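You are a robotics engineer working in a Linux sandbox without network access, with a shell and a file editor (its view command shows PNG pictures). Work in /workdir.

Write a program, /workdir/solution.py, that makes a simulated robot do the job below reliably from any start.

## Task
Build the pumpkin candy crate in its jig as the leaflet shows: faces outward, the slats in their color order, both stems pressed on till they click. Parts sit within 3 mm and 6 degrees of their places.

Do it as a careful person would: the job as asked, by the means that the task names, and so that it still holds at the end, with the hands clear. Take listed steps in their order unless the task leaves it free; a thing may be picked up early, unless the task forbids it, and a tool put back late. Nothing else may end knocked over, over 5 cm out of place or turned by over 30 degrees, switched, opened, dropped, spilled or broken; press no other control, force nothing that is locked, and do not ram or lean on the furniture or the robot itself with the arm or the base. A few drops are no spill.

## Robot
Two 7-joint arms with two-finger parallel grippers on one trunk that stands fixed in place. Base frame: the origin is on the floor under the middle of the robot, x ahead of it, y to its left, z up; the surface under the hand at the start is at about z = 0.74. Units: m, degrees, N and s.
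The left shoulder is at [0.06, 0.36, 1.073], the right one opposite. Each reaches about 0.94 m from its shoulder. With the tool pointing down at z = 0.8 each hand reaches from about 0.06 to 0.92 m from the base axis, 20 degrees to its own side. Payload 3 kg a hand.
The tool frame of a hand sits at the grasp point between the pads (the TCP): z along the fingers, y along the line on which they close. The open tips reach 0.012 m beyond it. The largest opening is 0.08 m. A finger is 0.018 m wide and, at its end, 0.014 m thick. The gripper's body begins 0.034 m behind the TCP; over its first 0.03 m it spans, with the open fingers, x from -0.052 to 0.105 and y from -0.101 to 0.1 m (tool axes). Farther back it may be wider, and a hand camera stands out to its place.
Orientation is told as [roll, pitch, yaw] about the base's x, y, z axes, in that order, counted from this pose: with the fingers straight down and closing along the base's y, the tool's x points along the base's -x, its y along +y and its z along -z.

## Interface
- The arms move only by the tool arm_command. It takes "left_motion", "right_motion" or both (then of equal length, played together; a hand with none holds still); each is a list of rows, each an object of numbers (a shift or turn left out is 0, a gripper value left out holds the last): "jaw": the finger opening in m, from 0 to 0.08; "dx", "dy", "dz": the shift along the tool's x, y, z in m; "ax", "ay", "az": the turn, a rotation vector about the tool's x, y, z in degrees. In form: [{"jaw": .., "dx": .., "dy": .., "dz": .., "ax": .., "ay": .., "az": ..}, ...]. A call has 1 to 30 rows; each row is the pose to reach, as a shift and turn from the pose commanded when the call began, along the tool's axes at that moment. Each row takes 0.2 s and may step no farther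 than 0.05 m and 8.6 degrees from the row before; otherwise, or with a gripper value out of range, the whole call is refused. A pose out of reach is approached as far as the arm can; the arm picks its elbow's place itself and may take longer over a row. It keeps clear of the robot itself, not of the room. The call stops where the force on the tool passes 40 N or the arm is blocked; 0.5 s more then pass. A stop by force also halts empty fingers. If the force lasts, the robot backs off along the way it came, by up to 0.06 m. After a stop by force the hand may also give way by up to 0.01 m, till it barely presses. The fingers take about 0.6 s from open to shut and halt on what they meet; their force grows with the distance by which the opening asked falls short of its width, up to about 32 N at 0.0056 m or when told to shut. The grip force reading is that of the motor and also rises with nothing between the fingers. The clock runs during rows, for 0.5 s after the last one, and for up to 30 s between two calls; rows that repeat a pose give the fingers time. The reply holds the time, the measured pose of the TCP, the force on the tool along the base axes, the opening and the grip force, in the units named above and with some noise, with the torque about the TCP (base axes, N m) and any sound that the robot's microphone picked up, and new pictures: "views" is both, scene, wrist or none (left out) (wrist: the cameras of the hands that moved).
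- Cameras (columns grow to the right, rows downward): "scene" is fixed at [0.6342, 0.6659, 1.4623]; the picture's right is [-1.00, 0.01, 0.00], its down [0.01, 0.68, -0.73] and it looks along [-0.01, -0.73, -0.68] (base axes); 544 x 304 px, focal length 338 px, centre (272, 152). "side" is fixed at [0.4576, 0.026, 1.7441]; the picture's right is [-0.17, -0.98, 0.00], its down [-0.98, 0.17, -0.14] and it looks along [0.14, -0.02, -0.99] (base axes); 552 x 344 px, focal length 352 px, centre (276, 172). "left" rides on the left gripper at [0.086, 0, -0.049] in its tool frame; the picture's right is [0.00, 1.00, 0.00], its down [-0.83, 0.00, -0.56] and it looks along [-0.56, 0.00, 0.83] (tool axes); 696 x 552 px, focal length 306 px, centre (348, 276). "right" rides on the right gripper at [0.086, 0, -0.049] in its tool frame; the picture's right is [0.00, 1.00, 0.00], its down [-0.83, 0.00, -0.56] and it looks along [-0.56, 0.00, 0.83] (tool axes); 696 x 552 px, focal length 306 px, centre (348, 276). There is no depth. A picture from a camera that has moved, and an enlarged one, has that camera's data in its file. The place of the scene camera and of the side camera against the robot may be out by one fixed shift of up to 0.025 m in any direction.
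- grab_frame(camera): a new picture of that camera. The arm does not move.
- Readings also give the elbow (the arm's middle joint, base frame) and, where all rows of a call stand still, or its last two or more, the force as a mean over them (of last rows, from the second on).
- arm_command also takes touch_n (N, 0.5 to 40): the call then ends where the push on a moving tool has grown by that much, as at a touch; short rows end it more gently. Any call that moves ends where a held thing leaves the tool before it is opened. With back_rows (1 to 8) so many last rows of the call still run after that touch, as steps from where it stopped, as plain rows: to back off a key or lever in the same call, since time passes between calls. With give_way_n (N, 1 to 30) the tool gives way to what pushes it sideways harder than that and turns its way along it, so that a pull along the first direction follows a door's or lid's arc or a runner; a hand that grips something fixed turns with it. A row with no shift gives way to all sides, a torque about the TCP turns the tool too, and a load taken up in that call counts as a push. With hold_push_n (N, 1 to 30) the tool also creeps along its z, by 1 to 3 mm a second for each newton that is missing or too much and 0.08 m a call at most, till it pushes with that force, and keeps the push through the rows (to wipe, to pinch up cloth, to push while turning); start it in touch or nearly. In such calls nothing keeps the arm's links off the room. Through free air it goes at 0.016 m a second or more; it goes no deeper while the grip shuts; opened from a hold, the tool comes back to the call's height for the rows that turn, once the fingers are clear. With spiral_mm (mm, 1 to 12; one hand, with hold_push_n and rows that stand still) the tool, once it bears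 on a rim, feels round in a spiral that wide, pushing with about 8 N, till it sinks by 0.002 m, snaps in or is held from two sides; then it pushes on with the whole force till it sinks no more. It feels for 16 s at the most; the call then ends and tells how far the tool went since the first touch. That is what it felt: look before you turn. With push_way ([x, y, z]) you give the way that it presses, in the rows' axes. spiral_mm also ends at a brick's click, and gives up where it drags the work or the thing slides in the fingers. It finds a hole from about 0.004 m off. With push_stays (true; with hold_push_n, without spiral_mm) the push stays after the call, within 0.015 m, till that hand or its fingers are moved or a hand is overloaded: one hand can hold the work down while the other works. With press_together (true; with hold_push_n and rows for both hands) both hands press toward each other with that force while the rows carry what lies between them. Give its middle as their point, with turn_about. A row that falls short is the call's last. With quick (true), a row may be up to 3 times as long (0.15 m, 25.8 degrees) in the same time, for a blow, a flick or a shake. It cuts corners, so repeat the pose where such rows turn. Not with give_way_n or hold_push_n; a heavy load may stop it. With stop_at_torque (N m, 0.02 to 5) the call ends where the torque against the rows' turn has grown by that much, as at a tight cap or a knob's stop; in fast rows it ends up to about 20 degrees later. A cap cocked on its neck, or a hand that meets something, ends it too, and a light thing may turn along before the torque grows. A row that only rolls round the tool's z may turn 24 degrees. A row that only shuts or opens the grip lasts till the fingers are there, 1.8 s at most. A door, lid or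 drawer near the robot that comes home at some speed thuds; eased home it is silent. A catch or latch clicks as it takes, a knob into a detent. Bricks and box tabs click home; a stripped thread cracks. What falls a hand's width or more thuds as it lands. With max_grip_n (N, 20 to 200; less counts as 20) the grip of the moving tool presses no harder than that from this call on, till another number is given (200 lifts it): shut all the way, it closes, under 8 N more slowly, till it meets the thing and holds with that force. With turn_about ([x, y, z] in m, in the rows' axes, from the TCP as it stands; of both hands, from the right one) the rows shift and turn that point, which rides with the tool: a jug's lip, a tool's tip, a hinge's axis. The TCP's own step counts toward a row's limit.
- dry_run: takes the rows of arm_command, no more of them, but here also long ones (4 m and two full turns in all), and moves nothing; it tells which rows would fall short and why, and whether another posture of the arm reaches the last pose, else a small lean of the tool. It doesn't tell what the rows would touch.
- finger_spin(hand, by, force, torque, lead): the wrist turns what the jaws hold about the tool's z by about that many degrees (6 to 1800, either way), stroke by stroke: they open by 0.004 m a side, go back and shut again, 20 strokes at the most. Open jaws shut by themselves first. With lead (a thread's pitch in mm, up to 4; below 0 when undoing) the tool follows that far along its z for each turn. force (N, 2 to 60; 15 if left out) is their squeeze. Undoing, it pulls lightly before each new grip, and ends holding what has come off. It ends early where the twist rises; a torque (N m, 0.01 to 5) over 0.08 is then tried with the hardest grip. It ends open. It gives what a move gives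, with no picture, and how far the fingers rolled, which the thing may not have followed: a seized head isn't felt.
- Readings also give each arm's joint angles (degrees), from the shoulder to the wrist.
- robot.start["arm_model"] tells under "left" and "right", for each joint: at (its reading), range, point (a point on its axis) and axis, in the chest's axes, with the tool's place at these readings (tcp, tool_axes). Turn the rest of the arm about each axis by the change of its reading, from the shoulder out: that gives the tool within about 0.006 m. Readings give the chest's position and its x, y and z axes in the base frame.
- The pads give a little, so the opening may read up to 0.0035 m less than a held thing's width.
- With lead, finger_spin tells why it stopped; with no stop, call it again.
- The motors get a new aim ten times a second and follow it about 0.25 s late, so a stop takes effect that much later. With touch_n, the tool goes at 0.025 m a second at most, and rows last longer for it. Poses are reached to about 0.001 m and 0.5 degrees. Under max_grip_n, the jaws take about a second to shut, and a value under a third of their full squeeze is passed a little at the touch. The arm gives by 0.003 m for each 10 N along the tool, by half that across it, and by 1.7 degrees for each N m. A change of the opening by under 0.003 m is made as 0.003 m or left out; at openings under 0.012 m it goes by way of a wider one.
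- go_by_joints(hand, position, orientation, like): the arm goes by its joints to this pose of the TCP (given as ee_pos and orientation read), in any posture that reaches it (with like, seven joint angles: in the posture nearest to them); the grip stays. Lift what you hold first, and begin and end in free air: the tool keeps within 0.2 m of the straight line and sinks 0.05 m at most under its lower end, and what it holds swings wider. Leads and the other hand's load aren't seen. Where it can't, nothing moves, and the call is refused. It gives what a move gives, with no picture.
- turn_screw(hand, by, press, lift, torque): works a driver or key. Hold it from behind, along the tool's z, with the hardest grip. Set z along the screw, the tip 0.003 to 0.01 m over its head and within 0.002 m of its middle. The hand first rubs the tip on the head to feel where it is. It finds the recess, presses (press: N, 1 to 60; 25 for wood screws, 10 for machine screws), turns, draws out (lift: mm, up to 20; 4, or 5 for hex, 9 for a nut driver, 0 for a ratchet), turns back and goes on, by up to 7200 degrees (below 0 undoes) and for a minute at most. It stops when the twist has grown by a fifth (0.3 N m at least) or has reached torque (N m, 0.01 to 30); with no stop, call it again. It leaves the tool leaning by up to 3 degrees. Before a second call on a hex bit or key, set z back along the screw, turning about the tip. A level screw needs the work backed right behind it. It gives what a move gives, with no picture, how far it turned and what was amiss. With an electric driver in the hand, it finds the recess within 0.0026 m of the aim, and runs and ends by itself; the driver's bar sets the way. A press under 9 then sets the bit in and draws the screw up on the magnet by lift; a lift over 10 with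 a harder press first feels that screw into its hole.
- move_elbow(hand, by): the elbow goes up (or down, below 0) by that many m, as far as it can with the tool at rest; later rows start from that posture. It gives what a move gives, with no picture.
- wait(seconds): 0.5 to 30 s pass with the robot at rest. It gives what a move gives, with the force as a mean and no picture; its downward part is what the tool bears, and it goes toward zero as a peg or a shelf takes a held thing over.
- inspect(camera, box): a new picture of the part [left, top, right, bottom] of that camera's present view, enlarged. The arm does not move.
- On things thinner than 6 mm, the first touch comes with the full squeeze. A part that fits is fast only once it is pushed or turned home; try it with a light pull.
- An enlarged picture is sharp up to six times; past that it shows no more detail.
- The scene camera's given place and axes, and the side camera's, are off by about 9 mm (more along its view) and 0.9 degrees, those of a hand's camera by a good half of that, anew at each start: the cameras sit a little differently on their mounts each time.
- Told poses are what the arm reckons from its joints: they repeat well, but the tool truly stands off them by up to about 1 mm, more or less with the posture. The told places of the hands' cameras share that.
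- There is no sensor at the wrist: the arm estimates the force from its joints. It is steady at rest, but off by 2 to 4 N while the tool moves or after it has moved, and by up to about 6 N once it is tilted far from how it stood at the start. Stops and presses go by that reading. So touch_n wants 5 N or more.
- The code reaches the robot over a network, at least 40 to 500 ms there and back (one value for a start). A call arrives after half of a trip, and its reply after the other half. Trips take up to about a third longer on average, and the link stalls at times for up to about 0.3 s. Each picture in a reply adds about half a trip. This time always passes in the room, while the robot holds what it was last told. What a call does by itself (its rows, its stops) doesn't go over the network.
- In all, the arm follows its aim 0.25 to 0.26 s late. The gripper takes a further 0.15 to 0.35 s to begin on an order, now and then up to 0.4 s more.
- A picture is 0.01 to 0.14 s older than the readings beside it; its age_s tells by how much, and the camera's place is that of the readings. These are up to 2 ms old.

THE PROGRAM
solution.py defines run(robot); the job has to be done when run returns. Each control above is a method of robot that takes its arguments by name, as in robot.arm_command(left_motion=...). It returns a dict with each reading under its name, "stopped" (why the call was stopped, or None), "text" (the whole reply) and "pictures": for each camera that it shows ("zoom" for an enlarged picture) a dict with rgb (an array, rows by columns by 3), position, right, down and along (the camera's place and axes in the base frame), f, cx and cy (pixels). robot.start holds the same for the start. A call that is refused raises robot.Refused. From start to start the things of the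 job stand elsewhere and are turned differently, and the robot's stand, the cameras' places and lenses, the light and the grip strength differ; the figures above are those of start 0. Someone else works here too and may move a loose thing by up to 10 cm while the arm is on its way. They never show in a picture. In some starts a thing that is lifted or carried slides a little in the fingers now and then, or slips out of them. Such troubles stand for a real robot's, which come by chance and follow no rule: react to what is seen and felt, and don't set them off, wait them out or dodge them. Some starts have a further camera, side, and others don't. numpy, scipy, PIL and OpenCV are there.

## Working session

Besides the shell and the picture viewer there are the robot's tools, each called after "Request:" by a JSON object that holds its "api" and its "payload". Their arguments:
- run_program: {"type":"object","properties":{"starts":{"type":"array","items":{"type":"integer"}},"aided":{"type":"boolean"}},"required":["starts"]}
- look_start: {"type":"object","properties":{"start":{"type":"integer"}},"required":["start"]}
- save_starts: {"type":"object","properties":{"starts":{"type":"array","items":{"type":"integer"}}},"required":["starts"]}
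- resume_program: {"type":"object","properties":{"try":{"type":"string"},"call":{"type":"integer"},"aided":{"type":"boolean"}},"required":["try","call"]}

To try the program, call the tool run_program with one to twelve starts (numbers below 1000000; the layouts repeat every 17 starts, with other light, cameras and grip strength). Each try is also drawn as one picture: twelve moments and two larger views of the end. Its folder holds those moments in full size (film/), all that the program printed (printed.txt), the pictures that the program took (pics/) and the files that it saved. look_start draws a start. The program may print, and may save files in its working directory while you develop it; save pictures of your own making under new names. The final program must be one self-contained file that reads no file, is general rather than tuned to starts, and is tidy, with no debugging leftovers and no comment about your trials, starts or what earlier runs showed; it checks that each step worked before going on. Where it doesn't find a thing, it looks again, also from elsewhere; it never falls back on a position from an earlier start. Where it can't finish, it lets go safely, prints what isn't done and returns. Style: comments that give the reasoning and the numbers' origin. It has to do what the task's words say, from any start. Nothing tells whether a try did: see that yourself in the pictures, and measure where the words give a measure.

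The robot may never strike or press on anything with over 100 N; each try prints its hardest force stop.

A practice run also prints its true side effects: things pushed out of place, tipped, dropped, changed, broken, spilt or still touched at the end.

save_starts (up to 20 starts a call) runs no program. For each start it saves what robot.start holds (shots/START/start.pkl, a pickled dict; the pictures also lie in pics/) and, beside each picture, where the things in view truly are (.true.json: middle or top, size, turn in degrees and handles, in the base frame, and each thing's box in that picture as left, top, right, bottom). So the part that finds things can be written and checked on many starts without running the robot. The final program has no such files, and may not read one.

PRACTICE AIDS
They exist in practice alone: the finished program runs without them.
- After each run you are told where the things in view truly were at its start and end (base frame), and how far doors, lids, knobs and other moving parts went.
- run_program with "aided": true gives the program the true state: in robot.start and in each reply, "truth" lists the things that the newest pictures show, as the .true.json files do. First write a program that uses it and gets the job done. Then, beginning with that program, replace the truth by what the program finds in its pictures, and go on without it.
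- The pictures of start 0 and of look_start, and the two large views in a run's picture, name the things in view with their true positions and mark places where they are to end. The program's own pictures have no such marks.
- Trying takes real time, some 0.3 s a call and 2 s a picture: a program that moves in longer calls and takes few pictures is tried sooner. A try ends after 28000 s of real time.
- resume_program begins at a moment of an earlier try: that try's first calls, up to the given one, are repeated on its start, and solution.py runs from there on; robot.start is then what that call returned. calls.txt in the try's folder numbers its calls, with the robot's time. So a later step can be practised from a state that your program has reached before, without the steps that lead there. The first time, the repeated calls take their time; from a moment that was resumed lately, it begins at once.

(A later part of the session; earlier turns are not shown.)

Request:
{"api": "run_program", "payload": {"starts": [0], "aided": true}}

```text
start 0: the program ran to its end; ended at 83 s after 57 calls; force stops 0; side effects: none; picture: runs/007_start0/film.png
truly, at the start (base frame, m): pumpkin end middle [0.766, -0.18, 0.815], turned 90.0 degrees; crate divider middle [0.606, -0.18, 0.794], turned -90.0 degrees; pumpkin end middle [0.766, -0.265, 0.815], turned -90.0 degrees; crate divider middle [0.606, -0.265, 0.794], turned -90.0 degrees; black crate slat middle [0.66, 0.245, 0.765], turned -90.0 degrees; black crate slat middle [0.786, 0.245, 0.765], turned -90.0 degrees; green crate slat middle [0.576, 0.245, 0.765], turned -90.0 degrees; green crate slat middle [0.702, 0.245, 0.765], turned -90.0 degrees; purple crate slat middle [0.618,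 0.245, 0.765], turned -90.0 degrees; purple crate slat middle [0.744, 0.245, 0.765], turned -90.0 degrees; dowel handle middle [0.595, 0.01, 0.765], turned -90.0 degrees; pumpkin stem middle [0.596, 0.132, 0.772], turned -90.0 degrees; pumpkin stem middle [0.631, -0.102, 0.76], turned 105.0 degrees; folded orange t-shirt middle [0.706, 0.496, 0.771], turned -89.0 degrees; folded orange t-shirt middle [0.716, 0.5, 0.75], turned -91.0 degrees; crate assembly board middle [0.701, 0.01, 0.753], turned -90.0 degrees
truly, at the end (base frame, m): pumpkin end middle [0.752, 0.092, 0.817], turned 90.0 degrees; crate divider middle [0.606, -0.18, 0.794], turned -90.0 degrees; pumpkin end middle [0.766, -0.265, 0.815], turned -90.0 degrees; crate divider middle [0.606, -0.265, 0.794], turned -90.0 degrees; black crate slat middle [0.66, 0.245, 0.765], turned -90.0 degrees; black crate slat middle [0.786, 0.245, 0.765], turned -90.0 degrees; green crate slat middle [0.576, 0.245, 0.765], turned -90.0 degrees; green crate slat middle [0.702, 0.245, 0.765], turned -90.0 degrees; purple crate slat middle [0.618, 0.245, 0.765], turned -90.0 degrees; purple crate slat middle [0.744, 0.245, 0.765], turned -90.0 degrees; dowel handle middle [0.595, 0.01, 0.765], turned -90.0 degrees; pumpkin stem middle [0.752, 0.096, 0.891], turned -90.0 degrees; pumpkin stem middle [0.631, -0.102, 0.76], turned 105.0 degrees; crate floor middle [0.751, 0.01, 0.759], turned -90.0 degrees; crate assembly board middle [0.701, 0.01, 0.753], turned -90.0 degrees; crate leaflet middle [1.021, 0.074, 0.873], turned -102.0 degrees
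[0.0, 0.1, 0.0, 0.1, 0.2, -0.2]
 small [0.001, 0, 0] [0.1, 0.0, -0.1, 0.1, 0.2, -0.2] [0.0, 0.0, -0.2, 0.1, 0.2, -0.2]
 small [0, 0.001, 0] [0.1, 0.2, 0.1, 0.1, 0.2, -0.2] [0.1, 0.1, 0.0, 0.1, 0.2, -0.2]
 small [0, 0, -0.003] [-0.1, 0.3, 0.1, 0.1, 0.2, -0.2] [-0.1, 0.2, 0.1, 0.1, 0.2, -0.2]
 small [-0.001, -0.001, 0] [0.0, 0.2, -0.2, 0.1, 0.2, -0.2] [0.0, 0.3, -0.1, 0.1, 0.2, -0.2]
 small [0, 0, -0.003] [0.0, 0.2, -0.4, 0.1, 0.2, -0.2] [0.0, 0.2, -0.3, 0.1, 0.2, -0.2]
 small [0.0005, 0, 0] [-0.5, 0.2, -0.3, 0.1, 0.2, -0.2] [-0.5, 0.2, -0.3, 0.1, 0.2, -0.2]
 small [0, 0, -0.01] [0.3, 0.2, 0.3, 0.1, 0.2, -0.2] [0.2, 0.1, -0.2, 0.1, 0.2, -0.2]
 slow [0, 0, -0.005] [0.4, -0.2, 0.3, 0.1, 0.2, -0.2] [0.3, -0.2, 0.3, 0.1, 0.2, -0.2]
 slow [0, 0, -0.005] [0.4, -0.2, 0.3, 0.1, 0.2, -0.2] [0.4, -0.1, 0.3, 0.1, 0.2, -0.2]
 slow [0, 0, -0.005] [0.4, -0.4, 0.1, 0.1, 0.2, -0.2] [0.5, -0.3, 0.3, 0.1, 0.2, -0.2]
right stopped: stopped in row 6 (right hand): the force on the tool changed by as much as was asked; the commanded pose now lies on the row's line, as far along as the tool got
end [0.7511 0.0921 0.8582] [0.0, 0.0, 0.0, 0.0, 0.0, 0.0] [ 1.4 -0.7  2.1]
[0.751, 0.092, 0.817]
stem [0.5957 0.1317 0.7819] 0.0226
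[0.7513 0.0962 0.9128] [([0.751, 0.096, 0.903], -90.0, 0), ([0.631, -0.102, 0.76], 105.0, 103)]
0.911 [0.7513 0.0961 0.9105] [1.11, 0.37, -0.06] 0.0226 [([0.751, 0.096, 0.901], -90.0, 0)] {}
0.909 [0.7517 0.0963 0.9093] [1.2, 0.65, -0.22] 0.0226 [([0.752, 0.096, 0.899], -90.0, 0)] {}
0.907 [0.7513 0.0962 0.9068] [1.8, 0.2, 0.45] 0.0226 [([0.752, 0.096, 0.897], -90.0, 0)] {}
0.905 [0.7513 0.0963 0.9047] [1.67, -0.35, 0.03] 0.0226 [([0.752, 0.097, 0.895], -90.0, 0)] {}
0.903 [0.7513 0.0965 0.9028] [1.53, 0.28, -0.33] 0.0226 [([0.752, 0.097, 0.893], -90.0, 0)] {}
0.901 [0.7513 0.0962 0.9013] [0.31, 1.09, 0.03] 0.0226 [([0.752, 0.097, 0.891], -90.0, 0)] {}
0.899 [0.7514 0.0961 0.9013] [-0.42, 1.35, 2.74] 0.0226 [([0.752, 0.096, 0.891], -90.0, 0)] {}
0.897 [0.7515 0.096  0.9012] [-1.81, 1.81, 5.93] 0.0226 [([0.752, 0.096, 0.891], -90.0, 0)] {}
0.895 [0.7517 0.0959 0.9012] [-2.98, 2.22, 9.11] 0.0226 [([0.752, 0.096, 0.891], -90.0, 0)] {}
0.893 [0.7517 0.0959 0.9011] [-1.32, 2.61, 11.39] 0.0226 [([0.752, 0.096, 0.891], -90.0, 0)] {}
0.891 [0.7518 0.0958 0.9011] [-2.48, 2.97, 14.64] 0.0222 [([0.752, 0.096, 0.891], -90.0, 0)] {}
[([0.752, 0.092, 0.817], 90.0, 0), ([0.766, -0.265, 0.815], -90.0, 0), ([0.752, 0.096, 0.891], -90.0, 0), ([0.631, -0.102, 0.76], 105.0, 103)]
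```

```bash
cd /workdir; ls; ls dev runs; cat dev/lib0.py
```

```text
dev
pics
runs
shots
solution.py
start0
dev:
lib0.py
m1.py
m2.py
m3.py
m4.py
mont.py
vis0.py

runs:
002_start0
003_start1
004_start1
005_start1
005_start2
006_start1
006_start10
006_start11
006_start12
006_start18
006_start3
006_start4
006_start5
006_start6
006_start7
006_start8
006_start9
007_start0
import numpy as np, pickle
from scipy.spatial.transform import Rotation as Rot
R0 = np.diag([-1., 1., -1.])
def rpy(r=0, p=0, y=0):
    return Rot.from_euler('xyz', [r, p, y], degrees=True).as_matrix() @ R0
class Arm:
    def __init__(s, robot, hand):
        s.robot, s.hand = robot, hand
        s.read(robot.start); s.sync()
    def read(s, r):
        s.last = r
        s.mp = np.array(r[s.hand + '_ee_pos'], float); s.mR = rpy(*r[s.hand + '_orientation'])
        s.force = np.array(r[s.hand + '_contact_force']); s.width = r[s.hand + '_gripper_width']
    def sync(s):
        s.p, s.R = s.mp.copy(), s.mR.copy()
    def rows(s, p, R, step, turn):
        d = s.R.T @ (p - s.p); a = Rot.from_matrix(s.R.T @ R).as_rotvec(degrees=True)
        n = int(max(1, np.ceil(np.linalg.norm(d) / step), np.ceil(np.linalg.norm(a) / turn)))
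        return d, a, n
    def move(s, p=None, R=None, jaw=None, step=0.04, turn=8, hold=0, **kw):
        p = s.p if p is None else np.array(p, float); R = s.R if R is None else R
        while True:
            d, a, n = s.rows(p, R, step, turn)
            m = min(n, 30 - hold)
            rows = []
            for i in list(range(1, m + 1)) + [m] * hold:
                row = dict(zip(('dx', 'dy', 'dz', 'ax', 'ay', 'az'), map(float, np.r_[d, a] * i / n)))
                if jaw is not None: row['jaw'] = float(jaw)
                rows.append(row)
            r = s.robot.arm_command(**{s.hand + '_motion': rows}, **kw)
            s.p = s.p + s.R @ d * m / n; s.R = s.R @ Rot.from_rotvec(a * m / n, degrees=True).as_matrix()
            s.read(r)
            if r['stopped']:
                print(s.hand, 'stopped:', r['stopped']); s.sync(); return r
            e = np.linalg.norm(s.mp - s.p); ea = Rot.from_matrix(s.mR.T @ s.R).magnitude() * 57.3
            if e > 0.004 or ea > 2:
                print('SHORT', round(e, 4), round(ea, 1), {k: v for k, v in r.items() if k not in ('text', 'pictures', 'truth') and not k.startswith(('chest', 'left' if s.hand == 'right' else 'right'))}, r['text'][:300]); s.sync(); return r
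            if m == n: return r
    def pic(s):
        return s.robot.grab_frame(camera=s.hand)['pictures'][s.hand]
    def look(s, target, dist, el, az):
        """camera at dist from target, looking el below the level, toward az"""
        R = rpy(0, -(56 - el), az)
        along = R @ np.array([-0.56, 0, 0.83]); along /= np.linalg.norm(along)
        p = np.array(target) - along * dist - R @ np.array([0.086, 0, -0.049])
        r = s.move(p, R)
        print('look', target, 'tcp', p.round(3), 'err', (s.mp - p).round(4), Rot.from_matrix(s.mR.T @ R).as_rotvec(degrees=True).round(2))
        return s.pic()
```

```bash
cd /workdir; cat dev/vis0.py; cat dev/m1.py; cat solution.py; head -c 5000 runs/007_start0/printed.txt
```

```text
import numpy as np, cv2
from scipy.spatial import ConvexHull
from scipy.spatial.transform import Rotation as Rot
from scipy.ndimage import gaussian_filter1d

def pose(p=(0,0,0), R=np.eye(3)):
    T=np.eye(4); T[:3,:3]=R; T[:3,3]=p; return T
def inv(T): return pose(-T[:3,:3].T@T[:3,3], T[:3,:3].T)
def put(T,X): return np.asarray(X)@T[:3,:3].T+T[:3,3]
def twist(v): return pose(v[:3], Rot.from_rotvec(v[3:]).as_matrix())
def told(pic):
    U,_,Vt=np.linalg.svd(np.column_stack([pic['right'],pic['down'],pic['along']]))
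    return pose(pic['position'],U@Vt)
def project(T,pic,X):
    c=put(inv(T),X); return c[...,:2]/c[...,2:]*pic['f']+[pic['cx'],pic['cy']]
def onplane(T,pic,uv,axis,val):
    uv=np.asarray(uv,float)
    d=np.concatenate([(uv-[pic['cx'],pic['cy']])/pic['f'],np.ones(uv.shape[:-1]+(1,))],-1)@T[:3,:3].T
    return T[:3,3]+d*((val-T[axis,3])/d[...,axis])[...,None]

class Shape:
    def __init__(self, *pieces):
        self.planes, rows = [], []
        for pts in pieces:
            pts = np.asarray(pts, float); hull = ConvexHull(pts)
            self.planes.append(np.unique(hull.equations.round(6), axis=0))
            for i, near in enumerate(hull.neighbors):
                for k, j in enumerate(near):
                    n1, n2 = hull.equations[i, :3], hull.equations[j, :3]
                    if i < j and n1 @ n2 < 0.9999:
                        a, b = pts[np.delete(hull.simplices[i], k)]
                        length = np.linalg.norm(b - a); n = int(np.ceil(length / 0.001))
                        for s in (np.arange(n) + 0.5) / n:
                            rows.append(np.r_[a + s * (b - a), (b - a) / n, n1, n2])
        rows = np.array(rows)
        X, n1, n2 = rows[:, :3], rows[:, 6:9], rows[:, 9:]
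        e = 0.0003
        seam = (self.holds(X + e * (n1 - n2)) ^ self.holds(X + e * (n2 - n1))) & ~self.holds(X + e * (n1 + n2))
        sharp = (n1 * n2).sum(1) < 0.85
        rows = rows[~(seam & sharp)]
        self.X, self.step, self.n1, self.n2 = np.split(rows, 4, axis=1)
        self.sharp = (self.n1 * self.n2).sum(1) < 0.85
        self.corners = np.vstack(pieces)
    def holds(self, X, pad=0.0):
        return np.any([(X @ P[:, :3].T + P[:, 3] < pad).all(1) for P in self.planes], axis=0)
    def hides(self, X, eye, pad=-0.0002):
        hit = np.zeros(len(X), bool)
        for P in self.planes:
            a = X @ P[:, :3].T + P[:, 3] - pad; b = P[:, :3] @ eye + P[:, 3] - pad
            with np.errstate(divide='ignore', invalid='ignore'):
                t = a / (a - b)
            enter = np.where(a > 0, np.where(b < 0, t, 2), 0).max(1)
            leave = np.where((a <= 0) & (b > 0), t, 1).min(1)
            hit |= enter < leave
        return hit

def box(x, y, z):
    span = [(-v / 2, v / 2) if np.isscalar(v) else v for v in (x, y, z)]
    return np.array([(a, b, c) for a in span[0] for b in span[1] for c in span[2]])
def slab(outline, y0, y1):
    return np.array([(x, y, z) for x, z in outline for y in (y0, y1)])
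def lathe(*rings, n=24):
    a = np.arange(n) * 2 * np.pi / n
    return np.vstack([np.c_[r * np.cos(a), r * np.sin(a), np.full(n, z)] for r, z in rings])

class Body:
    def __init__(self, T, shape=None, parent=None, name=''):
        self.T, self.shape, self.parent, self.name = T, shape, parent, name
    @property
    def world(self):
        return self.T if self.parent is None else self.parent.world @ self.T

class View:
    def __init__(self, pic, tool, mount):
        self.pic, self.tool, self.mount = pic, Body(tool), mount
        self.img = pic['rgb'].astype(np.float32)
        self.size = np.array(self.img.shape[1::-1])
    @property
    def world(self): return self.tool.T @ self.mount.T
    def pixels(self, X, frame=np.eye(4)):
        c = put(inv(self.world) @ frame, X)
        return c[..., :2] / np.maximum(c[..., 2:], 1e-3) * self.pic['f'] + [self.pic['cx'] - HALF, self.pic['cy'] - HALF]
    def colours(self, uv):
        uv = uv.astype(np.float32)
        return cv2.remap(self.img, uv[..., 0], uv[..., 1], cv2.INTER_LINEAR, borderMode=cv2.BORDER_REPLICATE)
HALF = 0.5

def outline(view, body, scene, gap=5):
    s, W = body.shape, body.world
    eye = view.world[:3, 3]
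    to_eye = put(inv(W), eye) - s.X
    f1, f2 = (s.n1 * to_eye).sum(1) > 0, (s.n2 * to_eye).sum(1) > 0
    i = np.flatnonzero((f1 ^ f2) | (f1 & s.sharp))
    uv = view.pixels(s.X[i], W); d = view.pixels(s.X[i] + s.step[i], W) - uv
    length = np.linalg.norm(d, axis=1) + 1e-9
    keep = (uv > 4).all(1) & (uv < view.size - 5).all(1)
    keep &= np.diff(np.floor(np.cumsum(length * keep) / gap), prepend=0) > 0
    for other in scene:
        k = np.flatnonzero(keep); back = inv(other.world)
        keep[k] = ~other.shape.hides(put(back @ W, s.X[i[k]]), put(back, eye), -0.0002 if other is body else 0.0005)
    normal = (d / length[:, None])[keep] @ [[0, 1], [-1, 0]]
    return s.X[i[keep]], uv[keep], normal, np.where((f1 ^ f2)[i[keep]], 1.0, 0.5)

def edge_strength(view, uv, normal, reach):
    s = np.arange(-2 * reach, 2 * reach + 1) / 2
    along = normal @ [[0, 1], [-1, 0]]
    line = uv[:, None] + s[:, None] * normal[:, None]
    colour = np.mean([view.colours(line + k * along[:, None]) for k in (-2, -1, 0, 1, 2)], axis=0)
    colour = np.log(colour + 25)
    g = np.linalg.norm(gaussian_filter1d(colour, 1.6, axis=1, order=1), axis=2) * 2
    return g

def fit(pairs, free, scene, reach=(12, 5, 3), search=True, rng=np.random.default_rng(0), verbose=False):
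    frames = list(free)
    sigma = np.concatenate([np.r_[free[f][:3], np.radians(free[f][3:])] for f in frames])
    live = np.flatnonzero(sigma); start = [f.T for f in frames]
    def place(q):
        v = np.zeros(len(sigma)); v[live] = q * sigma[live]
        for f, T, w in zip(frames, start, v.reshape(-1, 6)): f.T = T @ twist(w)
    q = np.zeros(len(live))
    for turn, R in enumerate(reach):
        seen = [(v, b) + outline(v, b, scene(v)) for v, b in pairs]
        seen = [s for s in seen if len(s[2]) > 3]
        if not seen: return 0, 0, None
        G = np.vstack([edge_strength(v, uv, n, R) for v, b, X, uv, n, w in seen])
        w0 = np.concatenate([s[5] for s in seen])
        J = []
        for k in range(len(q)):
            place(q + 1e-3 * np.eye(len(q))[k])
            J.append(np.concatenate([((v.pixels(X, b.world) - uv) * n).sum(1) for v, b, X, uv, n, w in seen]) / 1e-3)
        J = np.array(J).T
        s = np.arange(-2 * R, 2 * R + 1) / 2; row = np.arange(len(G))
        S = G / (G + 0.08)
        dq = np.zeros(len(q))
        if search and turn == 0:
            pick = rng.permutation(len(G))[:600]
            cov = np.eye(len(q)); dq = -q
            for blur in (4, 3, 3, 2, 2, 1.5, 1, 1):
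                B = gaussian_filter1d(S[pick], blur, axis=1); B -= B.mean(1, keepdims=True); B[:, [0, -1]] = 0
                cand = rng.multivariate_normal(dq, cov, 2500, method='cholesky')
                at = np.clip(np.rint((cand @ J[pick].T + R) * 2).astype(int), 0, 4 * R)
                score = B[np.arange(len(pick)), at] @ w0[pick] / w0[pick].sum() - 0.001 * ((q + cand) ** 2).sum(1)
                best = cand[np.argsort(-score)[:80]]
                dq = best.mean(0); cov = 0.3 * cov + 0.7 * np.atleast_2d(np.cov(best.T))
        peak = np.zeros(G.shape, bool); peak[:, 1:-1] = (G[:, 1:-1] > G[:, :-2]) & (G[:, 1:-1] >= G[:, 2:])
        for tol in ((2.5, 2, 1.5, 1.2) if turn == 0 else (1.5, 1.2, 1, 0.8, 0.8)):
            pred = J @ dq
            merit = peak * S * np.exp(-0.5 * ((s - pred[:, None]) / (1.5 * tol)) ** 2)
            k = np.clip(merit.argmax(1), 1, 4 * R - 1)
            a, b, c = G[row, k - 1], G[row, k], G[row, k + 1]
            off = s[k] + 0.25 * np.clip((a - c) / np.minimum(a - 2 * b + c, -1e-9), -1, 1)
            w = w0 * S[row, k] * peak[row, k] / (1 + ((off - pred) / tol) ** 2) ** 2
            H = J.T @ (J * w[:, None]) + np.eye(len(q))
            dq = np.linalg.solve(H, J.T @ (w * off) - q)
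        q = q + dq; place(q)
        res = off - J @ dq
        good = (abs(res) < 1) & peak[row, k] & (G[row, k] > 0.025)
        if verbose: print('  turn', turn, len(G), 'good', (good @ w0 / w0.sum()).round(2), 'rms', res[good].std().round(2))
    fit.last = (seen, res, good)
    return good @ w0 / w0.sum(), len(G), np.sqrt(np.diag(np.linalg.inv(H))) * sigma[live]

def draw(view, bodies, scene, scale=1):
    im = cv2.resize(view.pic['rgb'], None, fx=scale, fy=scale, interpolation=cv2.INTER_CUBIC)
    for b in bodies:
        X, uv, n, w = outline(view, b, scene, gap=4)
        for (u, v), k in zip(uv, w):
            cv2.circle(im, (int(((u + .5) * scale - .5) * 16), int(((v + .5) * scale - .5) * 16)), 10, (0, 255, 255) if k == 1 else (255, 0, 255), -1, cv2.LINE_AA, 4)
    return im
import sys; sys.path.insert(0,'dev')
from vis0 import *
import pickle,time
from PIL import Image
S={s['tag']:s for s in pickle.load(open('runs/004_start1/meas.pkl','rb'))}
M0=pose([0.086,0,-0.049],Rot.from_euler('xyz',[-34.23,0,90],degrees=True).as_matrix())
mount={h:Body(M0.copy()) for h in ('left','right')}
V={t:View(s['pic'],told(s['pic'])@inv(M0),mount[s['hand']]) for t,s in S.items()}
floor=Body(pose([0.751,0.01,0.769]),Shape(box(.124,.21,(-.009,0))))
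board=Body(pose([0.701,0.01,0.749]),Shape(box(.32,.66,(-.009,0))))
slats=[Body(pose([0.576+0.042*i,0.245,0.778]),Shape(box(.006,.16,(-.026,0)))) for i in range(6)]
div=[Body(pose([0.606,y,0.837]),Shape(box(.085,.006,(-.07,0)))) for y in (-.18,-.265)]
bodies=[floor,board]+slats+div
if __name__=='__main__':
  for h,tags in (('left',[t for t in V if t[:4] in('floo','slat','dowe')]),('right',[t for t in V if t[:4]=='ends'])):
    t0=time.time()
    pairs=[(V[t],b) for t in tags for b in bodies]
    print(fit([p for p in pairs if p[0].pic['f']<400],{mount[h]:[.004]*3+[.5]*3},lambda v:bodies,verbose=True))
    free={mount[h]:[.004]*3+[.5]*3}
    for t in tags: free[V[t].tool]=[.0005]*3+[.05]*3
    print(fit(pairs,free,lambda v:bodies,reach=(4,3),search=False,verbose=True)[:2],time.time()-t0)
    D=inv(M0)@mount[h].T; print(h,(D[:3,3]*1e3).round(2),Rot.from_matrix(D[:3,:3]).as_rotvec(degrees=True).round(3))
    for t in tags:
        D=inv(told(S[t]['pic'])@inv(M0))@V[t].tool.T; print(t,(D[:3,3]*1e3).round(2),Rot.from_matrix(D[:3,:3]).as_rotvec(degrees=True).round(3))
  pickle.dump(({h:m.T for h,m in mount.items()},{t:v.tool.T for t,v in V.items()}),open('/tmp/cal.pkl','wb'))
  ims=[draw(V[t],bodies,bodies) for t in ('floor0_z','floor1_z','slats1_z','dowel1_z')]
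  Image.fromarray(np.vstack([np.hstack(ims[:2]),np.hstack(ims[2:])])).save('/tmp/a.png')
import numpy as np, pickle
from scipy.spatial.transform import Rotation as Rot
R0 = np.diag([-1., 1., -1.])
def rpy(r=0, p=0, y=0):
    return Rot.from_euler('xyz', [r, p, y], degrees=True).as_matrix() @ R0
class Arm:
    def __init__(s, robot, hand):
        s.robot, s.hand = robot, hand
        s.read(robot.start); s.sync()
    def read(s, r):
        s.last = r
        s.mp = np.array(r[s.hand + '_ee_pos'], float); s.mR = rpy(*r[s.hand + '_orientation'])
        s.force = np.array(r[s.hand + '_contact_force']); s.width = r[s.hand + '_gripper_width']
    def sync(s):
        s.p, s.R = s.mp.copy(), s.mR.copy()
    def rows(s, p, R, step, turn):
        d = s.R.T @ (p - s.p); a = Rot.from_matrix(s.R.T @ R).as_rotvec(degrees=True)
        n = int(max(1, np.ceil(np.linalg.norm(d) / step), np.ceil(np.linalg.norm(a) / turn)))
        return d, a, n
    def move(s, p=None, R=None, jaw=None, step=0.04, turn=8, hold=0, **kw):
        p = s.p if p is None else np.array(p, float); R = s.R if R is None else R
        while True:
            d, a, n = s.rows(p, R, step, turn)
            m = min(n, 30 - hold)
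            rows = []
            for i in list(range(1, m + 1)) + [m] * hold:
                row = dict(zip(('dx', 'dy', 'dz', 'ax', 'ay', 'az'), map(float, np.r_[d, a] * i / n)))
                if jaw is not None: row['jaw'] = float(jaw)
                rows.append(row)
            r = s.robot.arm_command(**{s.hand + '_motion': rows}, **kw)
            s.p = s.p + s.R @ d * m / n; s.R = s.R @ Rot.from_rotvec(a * m / n, degrees=True).as_matrix()
            s.read(r)
            if r['stopped']:
                print(s.hand, 'stopped:', r['stopped']); s.sync(); return r
            e = np.linalg.norm(s.mp - s.p); ea = Rot.from_matrix(s.mR.T @ s.R).magnitude() * 57.3
            if e > 0.02 or ea > 3:
                print('SHORT', round(e, 4), round(ea, 1), {k: v for k, v in r.items() if k not in ('text', 'pictures', 'truth') and not k.startswith(('chest', 'left' if s.hand == 'right' else 'right'))}, r['text'][:300]); s.sync(); return r
            if m == n: return r
    def pic(s):
        return s.robot.grab_frame(camera=s.hand)['pictures'][s.hand]
    def look(s, target, dist, el, az):
        """camera at dist from target, looking el below the level, toward az"""
        R = rpy(0, -(56 - el), az)
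        along = R @ np.array([-0.56, 0, 0.83]); along /= np.linalg.norm(along)
        p = np.array(target) - along * dist - R @ np.array([0.086, 0, -0.049])
        r = s.move(p, R)
        print('look', target, 'tcp', p.round(3), 'err', (s.mp - p).round(4), Rot.from_matrix(s.mR.T @ R).as_rotvec(degrees=True).round(2))
        return s.pic()
def things(robot, name, r=None):
    r = r or robot.grab_frame(camera='side')
    return [(t['centre'], t['yaw'], t['tilt']) for t in r['truth'] if name in t['name']]
def err(a): return np.r_[(a.mp-a.p)*1e3,Rot.from_matrix(a.mR@a.R.T).as_rotvec(degrees=True)].round(1).tolist()
def extra(a): return {k:v for k,v in a.last.items() if k not in ('text','truth','pictures','clock') and not k.startswith(('left','right','chest')) and v}
def run(robot):
    L, Rr = Arm(robot, 'left'), Arm(robot, 'right')
    y0=[t['centre'][1] for t in robot.start['truth'] if 'dowel' in t['name']][0]
    L.move([0.5,0.45,1.05])
    a=Rr; R=rpy(0,-20,0); ys,yt=-.19,.082
    a.move([0.766,y0+ys,0.93],R,jaw=0.045); print('big',err(a))
    for i in range(3):
        a.move(views='wrist'); pic=a.last['pictures']['right']; print(' hold',err(a),(a.mR.T@(pic['position']-a.mp)*1e3).round(1),(a.mR.T@pic['along']).round(4))
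    for i in range(2):
        a.read(robot.wait(seconds=1)); print(' wait',err(a))
    for d in ([.001,0,0],[0,.001,0],[0,0,-.003],[-.001,-.001,0],[0,0,-.003],[.0005,0,0],[0,0,-.01]):
        a.move(a.p+d); e=err(a); a.read(robot.wait(seconds=1)); print(' small',d,e,err(a))
    for d in ([0,0,-.005],[0,0,-.005],[0,0,-.005]):
        a.move(a.p+d,step=.001); e=err(a); a.read(robot.wait(seconds=1)); print(' slow',d,e,err(a))
    a.move([0.766,y0+ys,0.856],hold=2); a.move(jaw=0,hold=2)
    for p in ([0.766,y0+ys,0.885],[0.751,y0+yt,0.885],[0.751,y0+yt,0.876]): a.move(p,step=0.02,hold=2)
    a.move([0.751,y0+yt,0.85],step=.005,touch_n=8); print('end',a.mp,err(a),a.force)
    a.move(jaw=0.045,hold=2); a.move(a.p+[0,0,0.07]); a.move([0.5,-0.45,1.05],rpy())
    e=things(robot,'pumpkin end')[0][0]; print(e)
    a=L; R=rpy(0,0,0)
    a.move([.596,y0+.122,.85],R,jaw=.035); a.move([.596,y0+.122,.782],hold=2); a.move(jaw=0,hold=2); print('stem',a.mp,a.width)
    a.move([.596,y0+.122,.93]); a.move([e[0],e[1]+.0045,.93],hold=2); a.move([e[0],e[1]+.0045,.913],hold=3,views='wrist')
    print(a.mp,things(robot,'stem',a.last))
    for i in range(11):
        a.move(a.p-[0,0,.002],hold=2); print(round(a.p[2],4),a.mp,a.last['left_mean force'],a.width,[t for t in things(robot,'stem',a.last) if t[0][2]>.8],extra(a))
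        if a.last['stopped'] or a.force[2]>30: break
    a.move(a.p+[0,0,.006]); a.move(jaw=.035,hold=2); a.move(a.p+[0,0,.05],views='wrist'); print(things(robot,'pumpkin',a.last))
big [-0.9, -0.1, 0.1, 0.1, 0.4, -0.2]
 hold [0.0, 0.1, -0.1, 0.1, 0.2, -0.2] [ 86.3   0.3 -47.6] [-0.5619  0.0014  0.8272]
 hold [0.0, 0.1, 0.0, 0.1, 0.2, -0.2] [ 86.2   0.3 -47.6] [-0.562   0.0014  0.8272]
 hold [0.0, 0.1, 0.0, 0.1, 0.2, -0.2] [ 86.2   0.3 -47.6] [-0.5619  0.0014  0.8272]
 wait [0.0, 0.1, 0.0, 0.1, 0.2, -0.2]
 wait [0.0, 0.1, 0.0, 0.1, 0.2, -0.2]
 small [0.001, 0, 0] [0.1, 0.0, -0.1, 0.1, 0.2, -0.2] [0.0, 0.0, -0.2, 0.1, 0.2, -0.2]
 small [0, 0.001, 0] [0.1, 0.2, 0.1, 0.1, 0.2, -0.2] [0.1, 0.1, 0.0, 0.1, 0.2, -0.2]
 small [0, 0, -0.003] [-0.1, 0.3, 0.1, 0.1, 0.2, -0.2] [-0.1, 0.2, 0.1, 0.1, 0.2, -0.2]
 small [-0.001, -0.001, 0] [0.0, 0.2, -0.2, 0.1, 0.2, -0.2] [0.0, 0.3, -0.1, 0.1, 0.2, -0.2]
 small [0, 0, -0.003] [0.0, 0.2, -0.4, 0.1, 0.2, -0.2] [0.0, 0.2, -0.3, 0.1, 0.2, -0.2]
 small [0.0005, 0, 0] [-0.5, 0.2, -0.3, 0.1, 0.2, -0.2] [-0.5, 0.2, -0.3, 0.1, 0.2, -0.2]
 small [0, 0, -0.01] [0.3, 0.2, 0.3, 0.1, 0.2, -0.2] [0.2, 0.1, -0.2, 0.1, 0.2, -0.2]
 slow [0, 0, -0.005] [0.4, -0.2, 0.3, 0.1, 0.2, -0.2] [0.3, -0.2, 0.3, 0.1, 0.2, -0.2]
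 slow [0, 0, -0.005] [0.4, -0.2, 0.3, 0.1, 0.2, -0.2] [0.4, -0.1, 0.3, 0.1, 0.2, -0.2]
 slow [0, 0, -0.005] [0.4, -0.4, 0.1, 0.1, 0.2, -0.2] [0.5, -0.3, 0.3, 0.1, 0.2, -0.2]
right stopped: stopped in row 6 (right hand): the force on the tool changed by as much as was asked; the commanded pose now lies on the row's line, as far along as the tool got
end [0.7511 0.0921 0.8582] [0.0, 0.0, 0.0, 0.0, 0.0, 0.0] [ 1.4 -0.7  2.1]
[0.751, 0.092, 0.817]
stem [0.5957 0.1317 0.7819] 0.0226
[0.7513 0.0962 0.9128] [([0.751, 0.096, 0.903], -90.0, 0), ([0.631, -0.102, 0.76], 105.0, 103)]
0.911 [0.7513 0.0961 0.9105] [1.11, 0.37, -0.06] 0.0226 [([0.751, 0.096, 0.901], -90.0, 0)] {}
0.909 [0.7517 0.0963 0.9093] [1.2, 0.65, -0.22] 0.0226 [([0.752, 0.096, 0.899], -90.0, 0)] {}
0.907 [0.7513 0.0962 0.9068] [1.8, 0.2, 0.45] 0.0226 [([0.752, 0.096, 0.897], -90.0, 0)] {}
0.905 [0.7513 0.0963 0.9047] [1.67, -0.35, 0.03] 0.0226 [([0.752, 0.097, 0.895], -90.0, 0)] {}
0.903 [0.7513 0.0965 0.9028] [1.53, 0.28, -0.33] 0.0226 [([0.752, 0.097, 0.893], -90.0, 0)] {}
0.901 [0.7513 0.0962 0.9013] [0.31, 1.09, 0.03] 0.0226 [([0.752, 0.097, 0.891], -90.0, 0)] {}
0.899 [0.7514 0.0961 0.9013] [-0.42, 1.35, 2.74] 0.0226 [([0.752, 0.096, 0.891], -90.0, 0)] {}
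0.897 [0.7515 0.096  0.9012] [-1.81, 1.81, 5.93] 0.0226 [([0.752, 0.096, 0.891], -90.0, 0)] {}
0.895 [0.7517 0.0959 0.9012] [-2.98, 2.22, 9.11] 0.0226 [([0.752, 0.096, 0.891], -90.0, 0)] {}
0.893 [0.7517 0.0959 0.9011] [-1.32, 2.61, 11.39] 0.0226 [([0.752, 0.096, 0.891], -90.0, 0)] {}
0.891 [0.7518 0.0958 0.9011] [-2.48, 2.97, 14.64] 0.0222 [([0.752, 0.096, 0.891], -90.0, 0)] {}
[([0.752, 0.092, 0.817], 90.0, 0), ([0.766, -0.265, 0.815], -90.0, 0), ([0.752, 0.096, 0.891], -90.0, 0), ([0.631, -0.102, 0.76], 105.0, 103)]
```

View /workdir/start0/pics/000_scene.png

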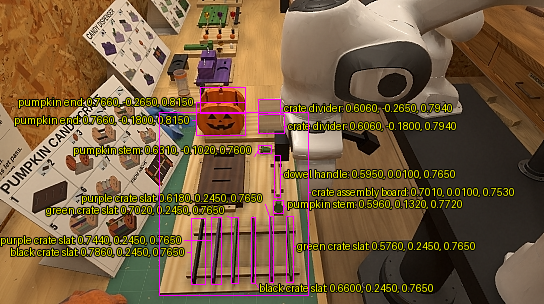

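```bash
cd /workdir; ls runs/007_start0 runs/007_start0/pics; cat runs/007_start0/calls.txt | tail -25; python3 - <<'E'
import json
d=json.load(open('shots/0/pics/000_scene.true.json'))
print(json.dumps(d)[:3500])
E
```

```text
runs/007_start0:
calls.txt
film
film.png
pics
printed.txt
solution.py

runs/007_start0/pics:
000_left.json
000_left.png
000_right.json
000_right.png
000_scene.json
000_scene.png
000_side.json
000_side.png
003_right.json
003_right.png
005_right.json
005_right.png
006_right.json
006_right.png
046_side.json
046_side.png
053_left.json
053_left.png
070_left.json
070_left.png
33 48.1 s arm_command
34 49.6 s arm_command
35 50.6 s arm_command
36 54.5 s arm_command
37 54.6 s grab_frame
38 57.9 s arm_command
39 60.0 s arm_command
40 61.6 s arm_command
41 63.0 s arm_command
42 64.8 s arm_command
43 66.2 s arm_command
44 67.4 s arm_command
45 68.6 s arm_command
46 69.8 s arm_command
47 71.0 s arm_command
48 72.2 s arm_command
49 73.3 s arm_command
50 74.5 s arm_command
51 75.7 s arm_command
52 76.8 s arm_command
53 78.0 s arm_command
54 79.2 s arm_command
55 80.0 s arm_command
56 82.0 s arm_command
57 83.0 s arm_command
{"time_s": 0.0, "things": [{"name": "pumpkin end", "centre": [0.766, -0.18, 0.815], "size": [0.02, 0.15, 0.127], "yaw": 90.0, "tilt": 0, "foot_top_z": [0.752, 0.879], "box": [196, 102, 245, 135]}, {"name": "crate divider", "centre": [0.606, -0.18, 0.794], "size": [0.006, 0.085, 0.085], "yaw": -90.0, "tilt": 0, "foot_top_z": [0.752, 0.837], "box": [258, 114, 284, 133]}, {"name": "pumpkin end", "centre": [0.766, -0.265, 0.815], "size": [0.02, 0.15, 0.127], "yaw": -90.0, "tilt": 0, "foot_top_z": [0.752, 0.879], "box": [200, 87, 245, 113]}, {"name": "crate divider", "centre": [0.606, -0.265, 0.794], "size": [0.006, 0.085, 0.085], "yaw": -90.0, "tilt":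 0, "foot_top_z": [0.752, 0.837], "box": [258, 99, 280, 114]}, {"name": "black crate slat", "centre": [0.66, 0.245, 0.765], "size": [0.16, 0.006, 0.026], "yaw": -90.0, "tilt": 0, "foot_top_z": [0.752, 0.778], "box": [251, 217, 255, 283]}, {"name": "black crate slat", "centre": [0.786, 0.245, 0.765], "size": [0.16, 0.006, 0.026], "yaw": -90.0, "tilt": 0, "foot_top_z": [0.752, 0.778], "box": [191, 218, 205, 284]}, {"name": "green crate slat", "centre": [0.576, 0.245, 0.765], "size": [0.16, 0.006, 0.026], "yaw": -90.0, "tilt": 0, "foot_top_z": [0.752, 0.778], "box": [286, 216, 293, 282]}, {"name": "green crate slat", "centre": [0.702, 0.245, 0.765], "size": [0.16, 0.006, 0.026], "yaw": -90.0, "tilt": 0, "foot_top_z": [0.752, 0.778], "box": [231, 217, 238, 283]}, {"name": "purple crate slat", "centre": [0.618, 0.245, 0.765], "size": [0.16, 0.006, 0.026], "yaw": -90.0, "tilt": 0, "foot_top_z": [0.752, 0.778], "box": [269, 216, 273, 282]}, {"name": "purple crate slat", "centre": [0.744, 0.245, 0.765], "size": [0.16, 0.006, 0.026], "yaw": -90.0, "tilt": 0, "foot_top_z": [0.752, 0.778], "box": [211, 217, 221, 284]}, {"name": "dowel handle", "centre": [0.595, 0.01, 0.765], "size": [0.16, 0.012, 0.012], "yaw": -90.0, "tilt": 9, "foot_top_z": [0.758, 0.772], "box": [274, 155, 280, 197]}, {"name": "pumpkin stem", "centre": [0.596, 0.132, 0.772], "size": [0.026, 0.026, 0.038], "yaw": -90.0, "tilt": 0, "foot_top_z": [0.753, 0.791], "box": [273, 200, 283, 213]}, {"name": "pumpkin stem", "centre": [0.631, -0.102, 0.76], "size": [0.026, 0.026, 0.038], "yaw": 105.0, "tilt": 103, "foot_top_z": [0.738, 0.783], "box": [258, 145, 271, 153]}, {"name": "folded orange t-shirt", "centre": [0.706, 0.496, 0.771], "size": [0.189, 0.229, 0.021], "yaw": -89.0, "tilt": 0, "foot_top_z": [0.761, 0.782]},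 {"name": "folded orange t-shirt", "centre": [0.716, 0.5, 0.75], "size": [0.189, 0.229, 0.021], "yaw": -91.0, "tilt": 0, "foot_top_z": [0.738, 0.762]}, {"name": "crate assembly board", "centre": [0.701, 0.01, 0.753], "size": [0.66, 0.32, 0.027], "yaw": -90.0, "tilt": 0, "foot_top_z": [0.74, 0.767], "box": [159, 112, 308, 295]}]}
```

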